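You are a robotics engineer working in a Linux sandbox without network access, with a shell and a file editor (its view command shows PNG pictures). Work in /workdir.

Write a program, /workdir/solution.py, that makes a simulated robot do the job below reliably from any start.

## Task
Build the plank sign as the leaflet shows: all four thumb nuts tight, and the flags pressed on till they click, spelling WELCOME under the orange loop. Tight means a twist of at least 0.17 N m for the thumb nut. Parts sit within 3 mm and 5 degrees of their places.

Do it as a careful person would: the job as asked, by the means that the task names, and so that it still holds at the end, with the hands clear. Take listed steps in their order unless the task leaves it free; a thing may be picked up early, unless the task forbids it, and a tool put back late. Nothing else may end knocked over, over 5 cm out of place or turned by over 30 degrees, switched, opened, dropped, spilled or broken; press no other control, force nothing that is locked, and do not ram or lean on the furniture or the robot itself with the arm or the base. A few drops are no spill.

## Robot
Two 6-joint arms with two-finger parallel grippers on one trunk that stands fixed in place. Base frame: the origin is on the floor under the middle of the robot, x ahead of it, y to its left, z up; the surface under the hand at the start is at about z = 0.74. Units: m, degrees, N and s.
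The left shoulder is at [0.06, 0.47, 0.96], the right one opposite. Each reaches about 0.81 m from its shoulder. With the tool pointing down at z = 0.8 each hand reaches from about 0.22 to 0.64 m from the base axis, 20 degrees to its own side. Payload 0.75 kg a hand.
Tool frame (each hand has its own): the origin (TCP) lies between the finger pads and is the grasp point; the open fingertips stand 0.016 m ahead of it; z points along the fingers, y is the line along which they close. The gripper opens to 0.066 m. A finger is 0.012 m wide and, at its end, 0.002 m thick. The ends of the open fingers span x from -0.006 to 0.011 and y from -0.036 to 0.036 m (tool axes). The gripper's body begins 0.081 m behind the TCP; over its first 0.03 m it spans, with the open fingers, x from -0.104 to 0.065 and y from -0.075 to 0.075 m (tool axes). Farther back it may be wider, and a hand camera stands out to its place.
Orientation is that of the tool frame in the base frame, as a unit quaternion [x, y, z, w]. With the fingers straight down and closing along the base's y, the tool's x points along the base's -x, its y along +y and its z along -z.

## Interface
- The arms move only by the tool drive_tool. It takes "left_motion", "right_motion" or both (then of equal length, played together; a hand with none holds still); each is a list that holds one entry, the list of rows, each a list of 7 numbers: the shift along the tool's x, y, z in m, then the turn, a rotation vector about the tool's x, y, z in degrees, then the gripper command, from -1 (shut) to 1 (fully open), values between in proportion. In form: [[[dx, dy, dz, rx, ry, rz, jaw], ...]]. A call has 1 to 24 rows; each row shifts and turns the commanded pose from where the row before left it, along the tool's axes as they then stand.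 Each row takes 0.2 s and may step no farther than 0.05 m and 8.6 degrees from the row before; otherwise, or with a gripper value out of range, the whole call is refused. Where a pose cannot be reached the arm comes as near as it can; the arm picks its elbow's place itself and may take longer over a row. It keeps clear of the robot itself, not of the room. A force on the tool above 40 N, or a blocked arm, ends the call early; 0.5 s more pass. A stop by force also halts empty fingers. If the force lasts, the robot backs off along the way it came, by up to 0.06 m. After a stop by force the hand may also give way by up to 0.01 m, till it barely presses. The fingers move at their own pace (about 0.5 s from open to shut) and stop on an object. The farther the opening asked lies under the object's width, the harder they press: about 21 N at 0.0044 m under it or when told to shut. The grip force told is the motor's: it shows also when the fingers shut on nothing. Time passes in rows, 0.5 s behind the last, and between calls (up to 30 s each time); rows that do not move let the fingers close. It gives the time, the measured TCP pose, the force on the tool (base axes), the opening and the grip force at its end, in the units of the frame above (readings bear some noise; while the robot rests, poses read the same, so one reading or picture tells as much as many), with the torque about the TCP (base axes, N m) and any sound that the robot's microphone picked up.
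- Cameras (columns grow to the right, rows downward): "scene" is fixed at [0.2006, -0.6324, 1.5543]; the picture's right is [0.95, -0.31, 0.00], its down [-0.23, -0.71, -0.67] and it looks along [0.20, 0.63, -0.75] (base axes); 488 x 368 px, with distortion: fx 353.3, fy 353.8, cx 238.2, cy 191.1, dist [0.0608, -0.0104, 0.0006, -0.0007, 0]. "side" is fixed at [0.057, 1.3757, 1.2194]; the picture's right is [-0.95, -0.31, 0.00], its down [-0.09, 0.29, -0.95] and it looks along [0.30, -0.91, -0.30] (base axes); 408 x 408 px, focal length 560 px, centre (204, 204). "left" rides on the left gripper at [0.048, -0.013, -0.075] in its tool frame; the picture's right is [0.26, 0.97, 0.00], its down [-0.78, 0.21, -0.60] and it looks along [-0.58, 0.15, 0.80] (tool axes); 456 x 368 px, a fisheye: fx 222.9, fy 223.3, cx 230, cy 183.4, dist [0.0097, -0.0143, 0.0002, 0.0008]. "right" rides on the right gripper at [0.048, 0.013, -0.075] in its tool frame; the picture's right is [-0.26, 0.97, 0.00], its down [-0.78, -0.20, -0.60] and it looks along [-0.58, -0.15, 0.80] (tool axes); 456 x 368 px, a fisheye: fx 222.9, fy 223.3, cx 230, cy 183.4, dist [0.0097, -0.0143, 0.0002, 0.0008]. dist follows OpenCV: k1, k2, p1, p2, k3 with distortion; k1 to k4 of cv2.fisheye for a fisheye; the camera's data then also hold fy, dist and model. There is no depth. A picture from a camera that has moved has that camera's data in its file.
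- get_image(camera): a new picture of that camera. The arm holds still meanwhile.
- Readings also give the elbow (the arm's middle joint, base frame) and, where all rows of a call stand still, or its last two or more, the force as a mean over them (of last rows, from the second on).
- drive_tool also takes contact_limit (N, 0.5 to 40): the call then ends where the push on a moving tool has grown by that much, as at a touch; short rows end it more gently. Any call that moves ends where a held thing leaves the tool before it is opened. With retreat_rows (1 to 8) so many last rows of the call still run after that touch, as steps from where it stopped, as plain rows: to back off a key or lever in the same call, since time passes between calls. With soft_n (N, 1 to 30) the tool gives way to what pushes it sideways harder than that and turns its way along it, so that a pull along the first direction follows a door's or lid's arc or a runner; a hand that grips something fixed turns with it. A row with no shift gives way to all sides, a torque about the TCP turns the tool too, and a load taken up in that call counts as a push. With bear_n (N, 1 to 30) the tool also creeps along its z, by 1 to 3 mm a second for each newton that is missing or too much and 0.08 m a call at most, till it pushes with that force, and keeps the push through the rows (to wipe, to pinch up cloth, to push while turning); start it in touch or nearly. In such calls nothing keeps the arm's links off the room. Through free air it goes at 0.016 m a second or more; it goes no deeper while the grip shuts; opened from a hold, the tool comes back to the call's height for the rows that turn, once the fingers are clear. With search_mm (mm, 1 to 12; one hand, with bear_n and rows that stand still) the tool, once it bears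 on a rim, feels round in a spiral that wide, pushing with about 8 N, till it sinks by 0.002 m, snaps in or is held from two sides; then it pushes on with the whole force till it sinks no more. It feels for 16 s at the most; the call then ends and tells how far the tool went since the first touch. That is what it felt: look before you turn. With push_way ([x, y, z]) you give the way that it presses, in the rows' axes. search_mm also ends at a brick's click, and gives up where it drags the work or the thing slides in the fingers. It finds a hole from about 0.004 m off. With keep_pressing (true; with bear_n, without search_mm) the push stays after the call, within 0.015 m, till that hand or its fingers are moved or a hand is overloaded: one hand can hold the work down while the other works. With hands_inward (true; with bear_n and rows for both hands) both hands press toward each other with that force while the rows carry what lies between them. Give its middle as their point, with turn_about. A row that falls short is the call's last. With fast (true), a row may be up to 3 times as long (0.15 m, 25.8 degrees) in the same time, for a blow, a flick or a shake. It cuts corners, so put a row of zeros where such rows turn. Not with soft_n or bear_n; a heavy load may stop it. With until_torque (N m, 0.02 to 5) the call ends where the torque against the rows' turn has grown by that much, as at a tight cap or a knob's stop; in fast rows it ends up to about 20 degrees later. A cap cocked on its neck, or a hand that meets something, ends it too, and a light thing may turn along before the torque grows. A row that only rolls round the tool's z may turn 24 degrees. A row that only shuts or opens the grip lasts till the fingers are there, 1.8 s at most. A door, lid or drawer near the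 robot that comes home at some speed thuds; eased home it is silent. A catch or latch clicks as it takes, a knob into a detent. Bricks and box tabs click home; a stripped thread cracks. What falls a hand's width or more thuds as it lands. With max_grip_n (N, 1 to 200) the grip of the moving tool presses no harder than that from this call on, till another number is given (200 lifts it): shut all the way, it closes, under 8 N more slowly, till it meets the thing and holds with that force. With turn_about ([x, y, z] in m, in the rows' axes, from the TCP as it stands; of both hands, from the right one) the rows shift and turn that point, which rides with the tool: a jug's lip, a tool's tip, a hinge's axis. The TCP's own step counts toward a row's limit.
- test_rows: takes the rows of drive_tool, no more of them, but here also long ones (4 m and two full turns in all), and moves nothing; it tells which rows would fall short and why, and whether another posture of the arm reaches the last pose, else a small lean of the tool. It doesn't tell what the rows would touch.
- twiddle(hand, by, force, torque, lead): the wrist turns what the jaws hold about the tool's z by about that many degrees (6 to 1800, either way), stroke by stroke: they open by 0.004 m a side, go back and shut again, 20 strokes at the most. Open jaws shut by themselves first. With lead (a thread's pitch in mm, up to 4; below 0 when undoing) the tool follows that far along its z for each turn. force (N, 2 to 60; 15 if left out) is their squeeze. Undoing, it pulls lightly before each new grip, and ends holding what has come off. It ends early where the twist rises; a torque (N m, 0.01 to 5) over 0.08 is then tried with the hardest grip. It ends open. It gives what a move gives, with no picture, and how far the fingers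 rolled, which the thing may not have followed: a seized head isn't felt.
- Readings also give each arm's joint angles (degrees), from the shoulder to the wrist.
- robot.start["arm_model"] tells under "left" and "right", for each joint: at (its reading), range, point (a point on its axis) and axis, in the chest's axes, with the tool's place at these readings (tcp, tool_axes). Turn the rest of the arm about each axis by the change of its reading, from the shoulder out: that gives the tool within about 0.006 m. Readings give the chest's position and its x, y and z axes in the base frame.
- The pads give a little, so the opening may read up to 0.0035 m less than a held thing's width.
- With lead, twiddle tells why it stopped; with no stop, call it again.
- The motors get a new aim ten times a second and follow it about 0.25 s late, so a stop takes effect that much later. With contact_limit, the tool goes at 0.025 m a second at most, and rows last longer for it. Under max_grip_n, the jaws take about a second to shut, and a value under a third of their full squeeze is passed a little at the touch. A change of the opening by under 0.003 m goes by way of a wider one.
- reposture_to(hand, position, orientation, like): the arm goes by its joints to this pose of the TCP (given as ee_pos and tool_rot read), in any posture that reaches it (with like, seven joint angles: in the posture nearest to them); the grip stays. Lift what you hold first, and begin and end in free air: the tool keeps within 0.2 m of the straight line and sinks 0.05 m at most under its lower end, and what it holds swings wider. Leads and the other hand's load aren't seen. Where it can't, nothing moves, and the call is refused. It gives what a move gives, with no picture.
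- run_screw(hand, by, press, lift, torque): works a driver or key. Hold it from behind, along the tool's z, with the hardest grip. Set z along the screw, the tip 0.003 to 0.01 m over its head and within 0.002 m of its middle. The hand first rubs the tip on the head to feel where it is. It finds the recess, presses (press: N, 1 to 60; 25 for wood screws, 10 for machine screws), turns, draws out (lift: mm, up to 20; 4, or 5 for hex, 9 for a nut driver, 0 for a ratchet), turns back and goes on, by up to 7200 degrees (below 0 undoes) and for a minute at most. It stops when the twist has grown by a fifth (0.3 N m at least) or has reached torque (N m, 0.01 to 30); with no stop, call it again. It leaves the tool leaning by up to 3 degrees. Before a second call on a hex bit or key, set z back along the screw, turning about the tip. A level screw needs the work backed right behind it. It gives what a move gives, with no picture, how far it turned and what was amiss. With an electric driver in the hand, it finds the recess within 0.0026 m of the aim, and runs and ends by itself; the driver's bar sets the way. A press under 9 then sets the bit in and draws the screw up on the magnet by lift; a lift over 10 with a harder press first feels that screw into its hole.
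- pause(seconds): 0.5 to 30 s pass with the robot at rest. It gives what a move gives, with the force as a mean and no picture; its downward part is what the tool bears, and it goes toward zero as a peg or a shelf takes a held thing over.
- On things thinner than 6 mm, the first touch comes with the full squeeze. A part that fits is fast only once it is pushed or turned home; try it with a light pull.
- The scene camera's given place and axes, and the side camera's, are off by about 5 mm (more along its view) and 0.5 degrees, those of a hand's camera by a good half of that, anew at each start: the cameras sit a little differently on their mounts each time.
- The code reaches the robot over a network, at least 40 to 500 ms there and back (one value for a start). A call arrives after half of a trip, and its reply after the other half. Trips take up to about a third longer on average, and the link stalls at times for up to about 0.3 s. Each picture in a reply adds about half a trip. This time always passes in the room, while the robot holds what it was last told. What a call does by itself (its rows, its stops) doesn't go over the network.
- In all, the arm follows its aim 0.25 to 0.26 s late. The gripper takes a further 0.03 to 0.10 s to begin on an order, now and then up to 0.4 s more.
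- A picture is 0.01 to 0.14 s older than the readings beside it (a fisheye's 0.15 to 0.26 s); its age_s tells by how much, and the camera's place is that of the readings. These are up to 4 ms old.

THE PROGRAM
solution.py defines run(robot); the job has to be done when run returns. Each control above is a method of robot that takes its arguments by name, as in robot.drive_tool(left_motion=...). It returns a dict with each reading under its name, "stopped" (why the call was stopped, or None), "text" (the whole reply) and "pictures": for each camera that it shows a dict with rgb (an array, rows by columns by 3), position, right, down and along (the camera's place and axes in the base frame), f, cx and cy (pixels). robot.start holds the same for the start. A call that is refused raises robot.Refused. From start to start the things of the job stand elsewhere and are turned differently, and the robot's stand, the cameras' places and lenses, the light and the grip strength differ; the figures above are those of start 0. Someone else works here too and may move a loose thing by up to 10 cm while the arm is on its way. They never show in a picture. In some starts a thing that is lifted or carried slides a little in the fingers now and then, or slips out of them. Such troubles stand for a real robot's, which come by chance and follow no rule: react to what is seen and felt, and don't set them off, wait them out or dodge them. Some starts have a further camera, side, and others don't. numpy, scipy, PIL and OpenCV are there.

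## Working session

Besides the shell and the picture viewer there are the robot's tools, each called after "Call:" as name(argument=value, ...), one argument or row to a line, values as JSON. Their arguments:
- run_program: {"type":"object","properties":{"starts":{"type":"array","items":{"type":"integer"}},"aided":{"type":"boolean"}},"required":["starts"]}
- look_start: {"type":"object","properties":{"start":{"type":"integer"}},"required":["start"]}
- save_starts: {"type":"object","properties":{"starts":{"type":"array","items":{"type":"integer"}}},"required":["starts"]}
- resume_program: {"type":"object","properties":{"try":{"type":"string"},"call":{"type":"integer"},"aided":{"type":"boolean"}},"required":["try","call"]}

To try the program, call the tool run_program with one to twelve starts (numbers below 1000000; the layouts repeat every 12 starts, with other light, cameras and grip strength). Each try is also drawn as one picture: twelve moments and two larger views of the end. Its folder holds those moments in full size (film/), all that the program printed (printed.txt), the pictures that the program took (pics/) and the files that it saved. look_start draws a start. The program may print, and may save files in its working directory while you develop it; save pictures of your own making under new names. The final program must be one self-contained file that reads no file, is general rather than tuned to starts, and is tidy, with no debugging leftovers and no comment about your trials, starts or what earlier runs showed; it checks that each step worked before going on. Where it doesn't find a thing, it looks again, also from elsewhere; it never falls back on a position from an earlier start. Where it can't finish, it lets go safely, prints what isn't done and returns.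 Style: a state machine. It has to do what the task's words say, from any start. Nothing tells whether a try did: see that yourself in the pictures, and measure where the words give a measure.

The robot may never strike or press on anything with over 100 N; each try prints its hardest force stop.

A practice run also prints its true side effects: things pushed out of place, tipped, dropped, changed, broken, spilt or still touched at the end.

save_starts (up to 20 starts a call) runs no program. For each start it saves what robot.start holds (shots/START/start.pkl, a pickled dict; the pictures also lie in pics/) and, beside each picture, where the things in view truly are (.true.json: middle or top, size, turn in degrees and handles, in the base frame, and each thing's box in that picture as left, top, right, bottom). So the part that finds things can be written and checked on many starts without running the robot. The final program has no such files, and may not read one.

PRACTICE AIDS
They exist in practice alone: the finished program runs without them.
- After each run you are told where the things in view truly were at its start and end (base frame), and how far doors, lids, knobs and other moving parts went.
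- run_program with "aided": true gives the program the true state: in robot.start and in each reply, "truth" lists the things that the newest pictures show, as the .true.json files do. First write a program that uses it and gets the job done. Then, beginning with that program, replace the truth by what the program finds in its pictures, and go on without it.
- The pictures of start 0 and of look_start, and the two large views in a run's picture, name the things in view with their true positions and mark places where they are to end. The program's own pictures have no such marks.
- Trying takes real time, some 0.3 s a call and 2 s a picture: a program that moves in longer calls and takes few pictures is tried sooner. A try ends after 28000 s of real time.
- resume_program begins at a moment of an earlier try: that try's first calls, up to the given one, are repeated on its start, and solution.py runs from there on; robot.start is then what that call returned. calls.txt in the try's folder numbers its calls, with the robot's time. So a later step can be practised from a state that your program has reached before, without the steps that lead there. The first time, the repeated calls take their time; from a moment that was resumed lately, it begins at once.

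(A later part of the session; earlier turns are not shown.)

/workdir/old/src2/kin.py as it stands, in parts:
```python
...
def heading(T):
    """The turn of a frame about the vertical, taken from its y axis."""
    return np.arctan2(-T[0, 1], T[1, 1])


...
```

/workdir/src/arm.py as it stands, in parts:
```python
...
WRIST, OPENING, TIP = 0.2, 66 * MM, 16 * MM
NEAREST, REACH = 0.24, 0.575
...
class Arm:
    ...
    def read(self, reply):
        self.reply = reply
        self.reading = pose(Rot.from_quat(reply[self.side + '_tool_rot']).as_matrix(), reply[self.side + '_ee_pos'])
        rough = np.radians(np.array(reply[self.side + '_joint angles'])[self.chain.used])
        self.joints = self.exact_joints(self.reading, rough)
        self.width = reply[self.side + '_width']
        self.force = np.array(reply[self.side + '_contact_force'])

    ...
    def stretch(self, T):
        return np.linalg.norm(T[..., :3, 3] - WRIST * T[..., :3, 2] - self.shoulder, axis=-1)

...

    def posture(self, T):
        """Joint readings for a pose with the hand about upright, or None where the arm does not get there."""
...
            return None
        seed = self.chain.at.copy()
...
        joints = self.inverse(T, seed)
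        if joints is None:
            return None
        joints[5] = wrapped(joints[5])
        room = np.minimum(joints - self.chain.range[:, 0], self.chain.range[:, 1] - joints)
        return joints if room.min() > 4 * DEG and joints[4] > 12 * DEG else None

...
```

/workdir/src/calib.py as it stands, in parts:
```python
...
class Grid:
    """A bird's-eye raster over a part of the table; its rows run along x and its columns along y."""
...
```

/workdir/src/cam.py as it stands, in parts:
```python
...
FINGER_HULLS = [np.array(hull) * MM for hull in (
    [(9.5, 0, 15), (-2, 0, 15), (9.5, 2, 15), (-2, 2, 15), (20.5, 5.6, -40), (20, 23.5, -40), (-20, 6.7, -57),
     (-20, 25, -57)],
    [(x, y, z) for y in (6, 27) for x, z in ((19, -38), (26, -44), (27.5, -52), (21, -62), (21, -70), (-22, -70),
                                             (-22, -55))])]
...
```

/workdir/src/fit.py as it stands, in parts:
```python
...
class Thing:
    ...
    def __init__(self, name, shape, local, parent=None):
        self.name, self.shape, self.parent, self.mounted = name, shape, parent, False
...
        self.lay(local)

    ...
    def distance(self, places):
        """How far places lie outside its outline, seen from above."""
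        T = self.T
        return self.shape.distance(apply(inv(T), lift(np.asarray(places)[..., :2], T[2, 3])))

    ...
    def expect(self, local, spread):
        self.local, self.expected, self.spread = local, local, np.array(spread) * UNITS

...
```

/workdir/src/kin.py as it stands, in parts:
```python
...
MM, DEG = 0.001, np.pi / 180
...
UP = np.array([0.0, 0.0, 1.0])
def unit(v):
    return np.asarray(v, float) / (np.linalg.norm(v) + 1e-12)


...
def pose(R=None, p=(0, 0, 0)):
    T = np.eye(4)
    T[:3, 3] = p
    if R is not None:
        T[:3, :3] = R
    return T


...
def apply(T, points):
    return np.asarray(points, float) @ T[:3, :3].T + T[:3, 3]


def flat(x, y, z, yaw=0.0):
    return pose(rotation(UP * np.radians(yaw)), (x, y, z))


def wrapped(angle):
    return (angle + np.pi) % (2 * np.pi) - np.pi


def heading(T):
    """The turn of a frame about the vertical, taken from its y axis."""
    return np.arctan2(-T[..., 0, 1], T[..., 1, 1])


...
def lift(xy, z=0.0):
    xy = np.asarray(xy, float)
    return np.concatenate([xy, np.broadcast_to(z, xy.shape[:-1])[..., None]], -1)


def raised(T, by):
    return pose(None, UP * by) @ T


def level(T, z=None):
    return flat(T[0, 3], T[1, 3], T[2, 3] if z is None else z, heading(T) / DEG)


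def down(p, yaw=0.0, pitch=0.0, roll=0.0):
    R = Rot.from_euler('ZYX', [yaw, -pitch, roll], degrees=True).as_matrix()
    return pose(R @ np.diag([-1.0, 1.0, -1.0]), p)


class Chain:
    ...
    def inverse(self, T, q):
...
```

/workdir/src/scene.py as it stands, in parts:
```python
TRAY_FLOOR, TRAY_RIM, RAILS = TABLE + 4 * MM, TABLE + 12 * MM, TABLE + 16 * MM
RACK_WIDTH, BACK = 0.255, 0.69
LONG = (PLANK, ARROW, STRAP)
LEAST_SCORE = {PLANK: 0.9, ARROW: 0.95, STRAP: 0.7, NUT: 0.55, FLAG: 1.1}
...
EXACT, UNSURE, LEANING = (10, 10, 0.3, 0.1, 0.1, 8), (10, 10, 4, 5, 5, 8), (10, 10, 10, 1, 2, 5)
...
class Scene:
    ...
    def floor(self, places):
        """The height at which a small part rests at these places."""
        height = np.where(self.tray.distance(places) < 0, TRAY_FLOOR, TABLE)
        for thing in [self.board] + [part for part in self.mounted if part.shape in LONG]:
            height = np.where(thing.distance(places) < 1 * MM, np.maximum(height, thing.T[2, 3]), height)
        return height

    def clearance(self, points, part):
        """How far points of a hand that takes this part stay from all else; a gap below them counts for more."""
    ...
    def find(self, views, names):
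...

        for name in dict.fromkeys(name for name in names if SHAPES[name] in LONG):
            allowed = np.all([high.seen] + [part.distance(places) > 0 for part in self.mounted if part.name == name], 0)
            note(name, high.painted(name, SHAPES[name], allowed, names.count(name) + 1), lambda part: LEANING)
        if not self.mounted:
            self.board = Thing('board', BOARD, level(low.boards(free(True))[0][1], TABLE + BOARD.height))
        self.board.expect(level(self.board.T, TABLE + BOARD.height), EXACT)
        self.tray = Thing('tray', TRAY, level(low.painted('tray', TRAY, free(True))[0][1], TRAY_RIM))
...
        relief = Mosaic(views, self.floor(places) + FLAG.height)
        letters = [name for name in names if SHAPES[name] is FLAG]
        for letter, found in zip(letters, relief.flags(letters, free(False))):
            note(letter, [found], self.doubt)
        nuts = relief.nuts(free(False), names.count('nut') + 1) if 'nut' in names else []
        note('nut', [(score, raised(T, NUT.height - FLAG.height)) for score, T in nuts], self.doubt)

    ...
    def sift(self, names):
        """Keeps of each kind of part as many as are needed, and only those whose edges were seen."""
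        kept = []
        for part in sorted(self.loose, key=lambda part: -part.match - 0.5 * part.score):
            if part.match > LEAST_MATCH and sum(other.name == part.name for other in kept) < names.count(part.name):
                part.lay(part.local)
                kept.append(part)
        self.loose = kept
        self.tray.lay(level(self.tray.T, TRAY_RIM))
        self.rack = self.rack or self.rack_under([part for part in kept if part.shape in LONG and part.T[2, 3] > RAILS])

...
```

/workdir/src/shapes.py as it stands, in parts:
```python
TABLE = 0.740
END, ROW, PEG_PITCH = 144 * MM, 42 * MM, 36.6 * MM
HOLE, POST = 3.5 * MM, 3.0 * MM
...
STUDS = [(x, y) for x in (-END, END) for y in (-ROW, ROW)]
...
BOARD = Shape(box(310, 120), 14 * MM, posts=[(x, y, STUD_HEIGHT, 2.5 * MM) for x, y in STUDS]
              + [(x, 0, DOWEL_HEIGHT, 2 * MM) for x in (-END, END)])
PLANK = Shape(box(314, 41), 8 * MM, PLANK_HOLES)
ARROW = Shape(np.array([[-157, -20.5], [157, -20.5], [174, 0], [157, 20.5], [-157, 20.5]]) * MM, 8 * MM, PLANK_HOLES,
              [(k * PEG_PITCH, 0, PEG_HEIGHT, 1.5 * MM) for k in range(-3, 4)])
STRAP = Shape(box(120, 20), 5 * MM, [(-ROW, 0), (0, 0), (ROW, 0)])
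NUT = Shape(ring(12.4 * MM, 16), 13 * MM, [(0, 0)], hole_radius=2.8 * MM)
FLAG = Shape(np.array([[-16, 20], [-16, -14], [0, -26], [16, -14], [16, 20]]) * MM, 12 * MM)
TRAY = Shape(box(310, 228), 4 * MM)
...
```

```bash
cd /workdir && ls src && python3 - <<'EOF'
p='/workdir/src/scene.py'; s=open(p).read()
s=s.replace("TABLE + 4 * MM, TABLE + 10 * MM, TABLE + 16 * MM","TABLE + 4 * MM, TABLE + 12 * MM, TABLE + 16 * MM")
s=s.replace("LEAST_MATCH = 0.3","LEAST_MATCH = 0.6").replace("ARROW: 0.8, STRAP: 0.7, NUT: 0.5","ARROW: 0.95, STRAP: 0.7, NUT: 0.55")
s=s.replace("key=lambda part: -part.match)","key=lambda part: -part.match - 0.5 * part.score)")
s=s.replace("self.tray.expect(self.tray.T, (10, 10, 5, 0.1, 0.1, 5))","self.tray.expect(self.tray.T, (10, 10, 1, 0.1, 0.1, 5))")
open(p,'w').write(s)
p='/workdir/src/fit.py'; s=open(p).read()
s=s.replace("self.support = self.match = 0.0","self.score = self.support = self.match = 0.0")
open(p,'w').write(s)
p='/workdir/src/arm.py'; s=open(p).read()
old=s[s.index("    def posture(self, T):"):s.index("        joints = self.inverse(T, seed)")]
new='''    def swing_and_roll(self, T):
        """About where the first and the last joint stand for poses with the hand about upright."""
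        out, home = T[..., :3, 3] - WRIST * T[..., :3, 2] - self.shoulder, self.chain.home[:3, 3] - self.shoulder
        swing = np.arctan2(out[..., 1], out[..., 0]) - np.arctan2(home[1], home[0])
        roll = (heading(T) - heading(self.chain.home) - swing) * np.sign(self.chain.axis[5, 2])
        return self.chain.at[0] + swing * self.chain.axis[0, 2], wrapped(self.chain.at[5] + roll)

    def posture(self, T):
        """Joint readings for a pose with the hand about upright, or None where the arm does not get there."""
        if not NEAREST < self.stretch(T) < REACH + 0.008:
            return None
        seed = self.chain.at.copy()
        seed[[0, 5]] = self.swing_and_roll(T)
'''
s=s.replace(old,new)
open(p,'w').write(s)
p='/workdir/src/kin.py'; s=open(p).read()
s=s.replace("np.arctan2(-T[0, 1], T[1, 1])","np.arctan2(-T[..., 0, 1], T[..., 1, 1])")
open(p,'w').write(s)
EOF
cat > src/plan.py <<'EOF'
from collections import namedtuple

PAD, HOVER = 3.5 * MM, 0.045
TILTS = (0, 8, -8, 16, -16, 24, -24, 31, -31, 37, 43, 48)
FINGER_POINTS = np.vstack([FINGER_HULLS[0][:4] + share * (FINGER_HULLS[0][[4, 6, 5, 7]] - FINGER_HULLS[0][:4])
                           for share in (-0.015, 0.12, 0.3, 0.6, 1)])
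BODY_POINTS = np.array([(x, y, z) for x, z in ((-125, -105), (-104, -81), (65, -81)) for y in (-75, -37, 0, 37, 75)]
                       + [(60, y, -66) for y in (-28, 0, 28)]) * MM
RELAY_COST = 4.0

Grasp = namedtuple('Grasp', 'T width opening depth')
Transfer = namedtuple('Transfer', 'cost arm part grasp place mounts')


def hand_points(width, opening):
    finger = np.vstack([FINGER_POINTS + [0, opening / 2, 0], FINGER_POINTS[:4] + [0, width / 2, 0]])
    return np.vstack([finger, finger * [1, -1, 1], BODY_POINTS])


def fingertips_at(point, yaw, tilt, pad=PAD):
    return down(point, yaw, tilt) @ pose(None, (-pad, 0, -TIP))


class Grasps:
    """The ways to take a shape from above, as poses of the tool in its frame, and what speaks against each."""

    def __init__(self, shape, yaws, depth, mounting_yaws, mounting_tilt, pad=PAD):
        self.all, taking, mounting = [], [], []
        for yaw in yaws:
            closing = flat(0, 0, 0, yaw)[:2, 1]
            extent = shape.outline @ closing
            middle = closing * (extent.max() + extent.min()) / 2
            for room, deep, cost in ((16 * MM, depth, 0), (9 * MM, depth, 1.5), (12 * MM, min(depth, 4 * MM), 6)):
                for tilt in TILTS:
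                    T = fingertips_at(lift(middle, 5 * MM * abs(np.sin(tilt * DEG)) - deep), yaw, tilt,
                                      PAD if tilt else pad)
                    self.all.append(Grasp(T, np.ptp(extent), min(np.ptp(extent) + room, OPENING), deep))
                    taking.append(cost + (tilt / 20) ** 2)
                    fit = yaw in mounting_yaws and abs(tilt) <= mounting_tilt and deep == depth
                    mounting.append((tilt / 10) ** 2 if fit else np.inf)
        self.taking, self.mounting = np.array(taking), np.array(mounting)
        self.T = np.array([grasp.T for grasp in self.all])
        self.points = np.array([apply(grasp.T, hand_points(grasp.width, grasp.opening)) for grasp in self.all])


AROUND = range(0, 360, 45)
GRASPS = {PLANK: Grasps(PLANK, (0, 180), 5 * MM, (0, 180), 16), ARROW: Grasps(ARROW, (0, 180), 5 * MM, (0, 180), 16),
          STRAP: Grasps(STRAP, (0, 180), 4.3 * MM, (0, 180), 16), NUT: Grasps(NUT, AROUND, 9 * MM, AROUND, 0, 0.5 * MM),
          FLAG: Grasps(FLAG, (0, 90, 180, 270), 8 * MM, (0, 180), 16)}
ALIKE_TURNS = {PLANK: (0, 180), ARROW: (0,), STRAP: (0, 180), NUT: AROUND, FLAG: (0,)}
DROPS = {PLANK: 7.5 * MM, ARROW: 7.5 * MM, STRAP: 1 * MM, NUT: 6 * MM, FLAG: 0}


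class Planner:
    """Chooses the hand and the grasp for a part, and where to lay it down on the way if no one grasp will do."""

    def __init__(self, scene, arms):
        self.scene, self.arms = scene, arms

    def effort(self, arm, part, T, wanted):
        """The cost of each wanted grasp on a part at this pose: infinite where it is out of reach or has no room."""
        grasps = GRASPS[part.shape]
        tools = T @ grasps.T
        near, far = arm.stretch(tools), arm.stretch(raised(tools, HOVER))
        roll = np.abs(arm.swing_and_roll(tools)[1])
        usable = np.isfinite(wanted) & (near > NEAREST + 0.01) & (far < REACH + 0.002) & (roll < 164 * DEG)
        cost = np.where(usable, (np.maximum(far - 0.55, 0) / 0.02) ** 2 + 0.3 * (roll / np.pi) ** 2, np.inf)
        if usable.any():
            room = self.scene.clearance(apply(T, grasps.points[usable]), part).min(1)
            cost[usable] += np.where(room > -2 * MM, (np.maximum(5 * MM - room, 0) / (1.5 * MM)) ** 2, np.inf)
        return cost

    def taking(self, arm, part, T):
        return GRASPS[part.shape].taking + self.effort(arm, part, level(T), GRASPS[part.shape].taking)

    def mounting(self, arm, part, seat):
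        """For each grasp the cost of mounting the part with it, and the pose that the part then has on the board."""
        grasps, board = GRASPS[part.shape], level(self.scene.board.T)
        seats, costs = [seat @ flat(0, 0, 0, turn) for turn in ALIKE_TURNS[part.shape]], []
        for turned in seats:
            T = raised(board @ turned, DROPS[part.shape])
            cost = grasps.mounting + self.effort(arm, part, T, grasps.mounting)
            to_camera = (T @ grasps.T)[:, :3, 0]
            if part.shape in (PLANK, ARROW):
                costs.append(np.where(to_camera[:, 1] * arm.outward < 0, cost, np.inf))
            else:
                costs.append(cost + 0.7 * (1 + to_camera @ unit(T[:3, 3] - board[:3, 3])))
        return np.min(costs, axis=0), [seats[k] for k in np.argmin(costs, axis=0)]

    @staticmethod
    def best(transfers):
        """The cheapest transfer for which the arm has the postures."""
        for transfer in sorted(transfers, key=lambda transfer: transfer.cost):
            cost, arm, part, grasp, place, _ = transfer
            if np.isfinite(cost) and all(arm.posture(raised(T, height) @ grasp.T) is not None
                                         for T in (level(part.T), place) for height in (0, HOVER)):
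                return transfer

    def to_seat(self, parts, seat):
        """The next transfer that brings one of these parts to its seat."""
        direct, mounting = [], {arm: self.mounting(arm, parts[0], seat) for arm in self.arms}
        if not any(np.isfinite(costs).any() for costs, _ in mounting.values()):
            return None
        for part in parts:
            for arm, (costs, seats) in mounting.items():
                direct += [Transfer(cost, arm, part, grasp, self.scene.board.T @ turned, True) for cost, grasp, turned
                           in zip(costs + self.taking(arm, part, part.T), GRASPS[part.shape].all, seats)]
        direct = self.best(direct)
        if direct and direct.cost < RELAY_COST + 2:
            return direct

        def onward(part, T):
            rest = min((costs + GRASPS[part.shape].taking + self.effort(arm, part, T, costs)).min()
                       for arm, (costs, _) in mounting.items())
            return min(rest, 30 + 30 * np.hypot(T[0, 3] - 0.33, T[1, 3]))

        part = min(parts, key=lambda part: min(self.taking(arm, part, part.T).min() for arm in self.arms))
        return self.best([transfer for transfer in (direct, self.aside(part, onward)) if transfer])

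    def spots(self, part, shunned):
        """Free poses for a part: on the table, in the tray and on the outer planks of the sign."""
        scene, shape = self.scene, part.shape
        front = min(apply(thing.T, lift(thing.shape.outline))[:, 0].min() for thing in (scene.tray, scene.rack)) - 0.025
        sides = apply(scene.tray.T, lift(TRAY.outline))[:, 1].min(), scene.rack.T[1, 3]
        places = Grid((front, sides[0]), (0.58, sides[1]), 0.02).places.reshape(-1, 2)
        bearing = [other for other in scene.mounted if other.shape is PLANK]
        places = np.vstack([places] + [apply(plank.T, [(x, 0, 0) for x in np.arange(-5, 6) * 0.02])[:, :2]
                                       for plank in bearing])
        poses = np.array([flat(*place, z + shape.height, heading(scene.board.T) / DEG + yaw)
                          for place, z in zip(places, scene.floor(places)) for yaw in AROUND])
        rim = np.vstack([shape.outline + share * shape.sides for share in np.arange(0, 1, 0.02 / shape.lengths.max())])
        rim = lift(rim) @ poses[:, :3, :3].transpose(0, 2, 1) + poses[:, None, :3, 3]
        core = poses[:, None, :3, 3] + 0.8 * (rim - poses[:, None, :3, 3])
        free = (np.ptp(scene.floor(core), axis=1) < 1 * MM) & (rim[..., 0].min(1) > front)
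        free &= scene.clearance(rim - UP * (shape.height - 6 * MM), part).min(1) > 7 * MM
        free &= (scene.rack.distance(rim).min(1) > 0.01) & (np.linalg.norm((poses - part.T)[:, :2, 3], axis=1) > 0.01)
        on_plank = np.any([plank.distance(poses[:, :3, 3]) < -0.017 for plank in bearing] + [free & False], axis=0)
        free &= on_plank | (scene.board.distance(rim).min(1) > 0.015)
        for thing in shunned:
            free &= thing.distance(rim).min(1) > 0.035
        return poses[free]

    def aside(self, part, onward=None, shunned=(), holding=None):
        """A transfer to a free spot; onward gives what the rest of the way costs from a pose."""
        grasps, poses, transfers = GRASPS[part.shape], self.spots(part, shunned), []
        if not len(poses):
            return None
        places = poses[:, :2, 3]
        near_part = np.linalg.norm(places - part.T[:2, 3], axis=1)
        shared = np.max([np.linalg.norm(places - arm.shoulder[:2], axis=1) for arm in self.arms], axis=0)
        handy = np.min([np.linalg.norm(places - arm.shoulder[:2], axis=1) for arm in self.arms], axis=0)
        chosen = np.r_[np.argsort(near_part + 3 * np.abs(handy - handy.clip(0.32, 0.5)))[:100], np.argsort(shared)[:200]]
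        taking = {arm: self.taking(arm, part, part.T) for arm in self.arms}
        if holding:
            taking = {holding.arm: np.array([0 if grasp is holding.grasp else np.inf for grasp in grasps.all])}
        for k in np.unique(chosen):
            T, rest = poses[k], None
            for arm, costs in taking.items():
                costs = costs + self.effort(arm, part, T, np.where(costs < costs.min() + 8, 0, np.inf))
                if np.isfinite(costs).any():
                    rest = rest or RELAY_COST + 2 * near_part[k] + (
                        onward(part, T) if onward else min(self.taking(other, part, T).min() for other in self.arms))
                    transfers.append(Transfer(costs.min() + rest, arm, part, grasps.all[costs.argmin()], T, False))
        return self.best(transfers)
EOF
cat > src/drag.py <<'EOF'
BENCH = 0.36
GYRATION = 0.14
BOARD_RIM = np.array([(x, y) for x in np.linspace(-0.158, 0.158, 9) for y in (-0.063, 0.063)]
                     + [(x, y) for x in (-0.158, 0.158) for y in (-0.03, 0, 0.03)])

Pull = namedtuple('Pull', 'arm stud grasp path swept')


def turned_by(states, points):
    """Points of the board on the table; a state of the board is its x, y and turn."""
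    cos, sin = np.cos(states[..., 2]), np.sin(states[..., 2])
    x, y = points[..., 0], points[..., 1]
    return states[..., :2] + np.stack([cos * x - sin * y, sin * x + cos * y], -1)


def trail(states, studs, targets, steps=12):
    """The states that the board goes through while one of its studs is drawn straight to a place."""
    path = [states]
    for left in range(steps, 0, -1):
        at = turned_by(path[-1], studs)
        step, around = (targets - at) / left, (at - path[-1][:, :2])[:, ::-1] * [-1, 1]
        turn = (around * step).sum(1, keepdims=True) / (GYRATION ** 2 + (around ** 2).sum(1, keepdims=True))
        path.append(path[-1] + np.c_[step - around * turn, turn])
    return np.array(path)


class Bench:
    """The place between the tray and the rack where the hands reach all of the board, and the way there."""

    def __init__(self, scene, arms):
        self.scene, self.arms = scene, arms
        self.state = np.r_[scene.board.T[:2, 3], heading(scene.board.T)]
        options = np.array([(BENCH, y, np.pi / 2) for y in np.arange(-0.15, 0.35, 0.005)])
        self.goal = options[(np.minimum(self.room(options, 0.018), 0.025) - 0.05 * np.abs(options[:, 1] - 0.04)).argmax()]
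        self.astray = self.miss(self.state)

    def room(self, states, by_rack=0.0):
        rim = turned_by(states[..., None, :], BOARD_RIM)
        return np.minimum(self.scene.tray.distance(rim), self.scene.rack.distance(rim) - by_rack).min(-1)

    def miss(self, states):
        """How far the board's ends lie from their places, whichever way round it lies."""
        ends = np.array([(END, 0), (-END, 0)])
        now, goal = turned_by(states[..., None, :], ends), turned_by(self.goal, ends)
        return np.min([np.linalg.norm(now - goal[::way], axis=-1).max(-1) for way in (1, -1)], axis=0)

    def in_the_way(self, path):
        """Which of the loose small parts the board comes near on each of these paths."""
        parts = [part for part in self.scene.loose if part.shape not in LONG]
        offsets = np.array([part.T[:2, 3] for part in parts]).reshape(-1, 2) - path[..., None, :2]
        local = turned_by((path * [0, 0, -1])[..., None, :], offsets)
        loop = np.linalg.norm(local - [0, 0.05], axis=-1) - 0.04
        gap = np.minimum(BOARD.distance(local), loop).min(0) - [part.shape.radius for part in parts]
        return parts, gap < 0.014

    def plan(self, count=6000):
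        """The first of the best few pulls, found by trying many."""
        random, goal_studs = np.random.default_rng(0), turned_by(self.goal, np.array(STUDS))
        room = min(self.room(self.state), 0.015)
        reach = max(turned_by(self.state, BOARD_RIM)[:, 0].max(), BACK - 0.03)
        beam, plans = [(self.state, 0.0, self.in_the_way(self.state[None])[1] & False, [])], []
        for _ in range(3):
            parents = random.integers(len(beam), size=count)
            states, spent, met = (np.array([entry[k] for entry in beam])[parents] for k in range(3))
            studs, hands = np.array(STUDS)[random.integers(4, size=count)], random.integers(2, size=count)
            tilts = random.choice([0, 0, 0, 12, 24, 34], count)
            scatter = random.choice([0.003, 0.015, 0.04, 0.08], (count, 1)) * random.normal(size=(count, 2))
            path = trail(states, studs, goal_studs[random.integers(4, size=count)] + scatter)
            turn, held = path[..., 2] - states[:, 2], turned_by(path, studs)
            out = held - np.array([arm.shoulder[:2] for arm in self.arms])[hands]
            lean = np.arctan2(out[0, :, 1], out[0, :, 0]) + turn
            wrist = out - ((WRIST + TIP) * np.sin(tilts * DEG))[:, None] * np.stack([np.cos(lean), np.sin(lean)], -1)
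            depth = turned_by(path[..., None, :], BOARD.outline)[..., 0]
            excess = [np.linalg.norm(wrist, axis=2) - REACH + 0.015, room - self.room(path), depth.max(2) - reach,
                      0.235 - depth.min(2), 0.33 - path[..., 0], 0.1 * (np.abs(turn) - 100 * DEG)]
            spent = spent + 1 + 3 * np.linalg.norm(held[-1] - held[0], axis=1) + (tilts / 25) ** 2
            spent += sum(np.maximum(each, 0).max(0) for each in excess) / (2 * MM)
            met = met | self.in_the_way(path)[1]
            cost, miss = spent + 0.7 * met.sum(1), self.miss(path[-1])

            def entry(k):
                pull = self.arms[hands[k]], studs[k], lean[0, k], tilts[k], path[:, k]
                return path[-1, k], spent[k], met[k], beam[parents[k]][3] + [pull]

            final = cost + np.maximum(miss - 6 * MM, 0) / (4 * MM)
            plans.append((final.min(), entry(final.argmin())[3]))
            beam = [entry(k) for k in np.argsort(cost + miss / 0.03)[:150]]
        pulls = min(plans, key=lambda plan: plan[0])[1]
        arm, stud, lean, tilt, path = pulls[0]
        covered = [part for part in self.scene.mounted if part.distance(apply(self.scene.board.T, lift(stud))) < 0]
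        nut = any(part.shape is NUT for part in covered)
        tips = max([9 * MM] + [part.local[2, 3] + 3 * MM for part in covered if part.shape in LONG])
        T = fingertips_at(lift(stud, tips), (lean - self.state[2]) / DEG, tilt)
        grasp = Grasp(T, 2 * (NUT.radius if nut else POST), 0.042 if nut else 0.032, 26 * MM - tips)
        return Pull(arm, stud, grasp, path, np.vstack([pull[4] for pull in pulls]))
EOF
export OMP_NUM_THREADS=1; (timeout 560 python3 w7.py 8 10 > v/o1.txt 2>&1 &  timeout 560 python3 w7.py 9 11 > v/o2.txt 2>&1; wait); cat v/o1.txt v/o2.txt
```

```text
arm.py
calib.py
cam.py
find.py
fit.py
kin.py
scene.py
shapes.py
8 55s 6s tray 0.7523 0.91 | bo 0.00 m0.90 0/-1/0; pu 1.53 m0.93 2/-1/0; bl 1.37 m0.89 3/0/0; gr 1.50 m0.95 2/-0/0; st 1.30 m0.94 3/-1/0; st 1.13 m0.94 2/1/0; st 0.93 m0.50 178/1/89; W 1.77 m0.91 1/-0/1; E 1.66 m0.99 88/-0/121; L 1.67 m0.95 3/-0/1; C 1.80 m0.89 2/-0/0; O 1.91 m0.98 0/0/0; M 1.78 m0.90 1/0/0; E 1.77 m1.00 1/-0/1; nu 1.26 m0.93 0/0/0; nu 0.99 m0.89 1/1/0; nu 0.94 m0.88 2/-0/0; nu 0.90 m0.88 2/1/0;
10 55s 9s tray 0.7509 0.94 | bo 0.00 m0.95 5/-0/0; pu 1.67 m0.96 8/0/1; bl 1.45 m0.93 8/1/1; gr 1.56 m0.97 7/0/1; st 1.36 m0.97 10/0/1; st 1.23 m0.92 9/1/1; st 0.89 m0.55 153/5/87; W 1.76 m0.88 7/-0/2; E 1.77 m0.97 8/-0/2; L 1.75 m0.95 7/-0/2; C 1.82 m0.98 8/0/0; O 1.80 m0.98 3/-0/1; M 1.84 m0.96 4/-0/1; E 1.89 m0.99 285/0/168; nu 1.24 m0.97 6/0/0; nu 1.24 m0.96 3/0/0; nu 1.16 m0.92 3/0/0; nu 1.12 m0.92 6/0/0; nu 0.55 m0.64 276/-4/0;
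9 56s 7s tray 0.7534 0.93 | bo 0.00 m0.95 3/0/0; pu 1.70 m0.97 4/1/0; bl 1.56 m0.93 4/1/0; gr 1.63 m0.95 4/1/0; st 1.37 m0.96 4/1/0; st 1.32 m0.96 4/2/0; st 0.93 m0.61 146/-13/83; W 1.78 m0.94 1/-0/0; E 1.79 m0.99 286/-4/71; L 1.77 m0.98 4/-0/0; C 1.80 m0.99 3/-0/0; O 1.87 m0.94 2/-0/1; M 1.79 m0.92 3/0/0; E 1.77 m0.99 3/-0/1; nu 1.26 m0.95 3/0/0; nu 1.21 m0.97 5/0/0; nu 1.18 m0.92 4/-0/0; nu 0.86 m0.89 3/0/0; nu 0.62 m0.56 304/0/0;
11 61s 6s tray 0.7532 0.90 | bo 0.00 m0.96 7/-0/0; pu 1.62 m0.99 9/1/0; bl 1.41 m0.94 9/2/0; gr 1.54 m0.96 8/1/0; st 1.28 m0.96 9/2/0; st 1.18 m0.98 9/2/0; st 0.93 m0.50 183/-10/82; W 1.69 m0.95 8/-0/0; E 1.79 m1.00 8/0/0; L 1.85 m0.95 7/-0/0; C 1.75 m0.97 8/-0/0; O 1.86 m0.98 7/-0/0; M 1.83 m0.97 7/-0/0; E 1.73 m1.00 183/-4/155; nu 1.21 m0.88 7/1/0; nu 1.20 m0.89 7/0/0; nu 0.86 m0.90 8/0/0; nu 0.85 m0.91 8/0/0;
```

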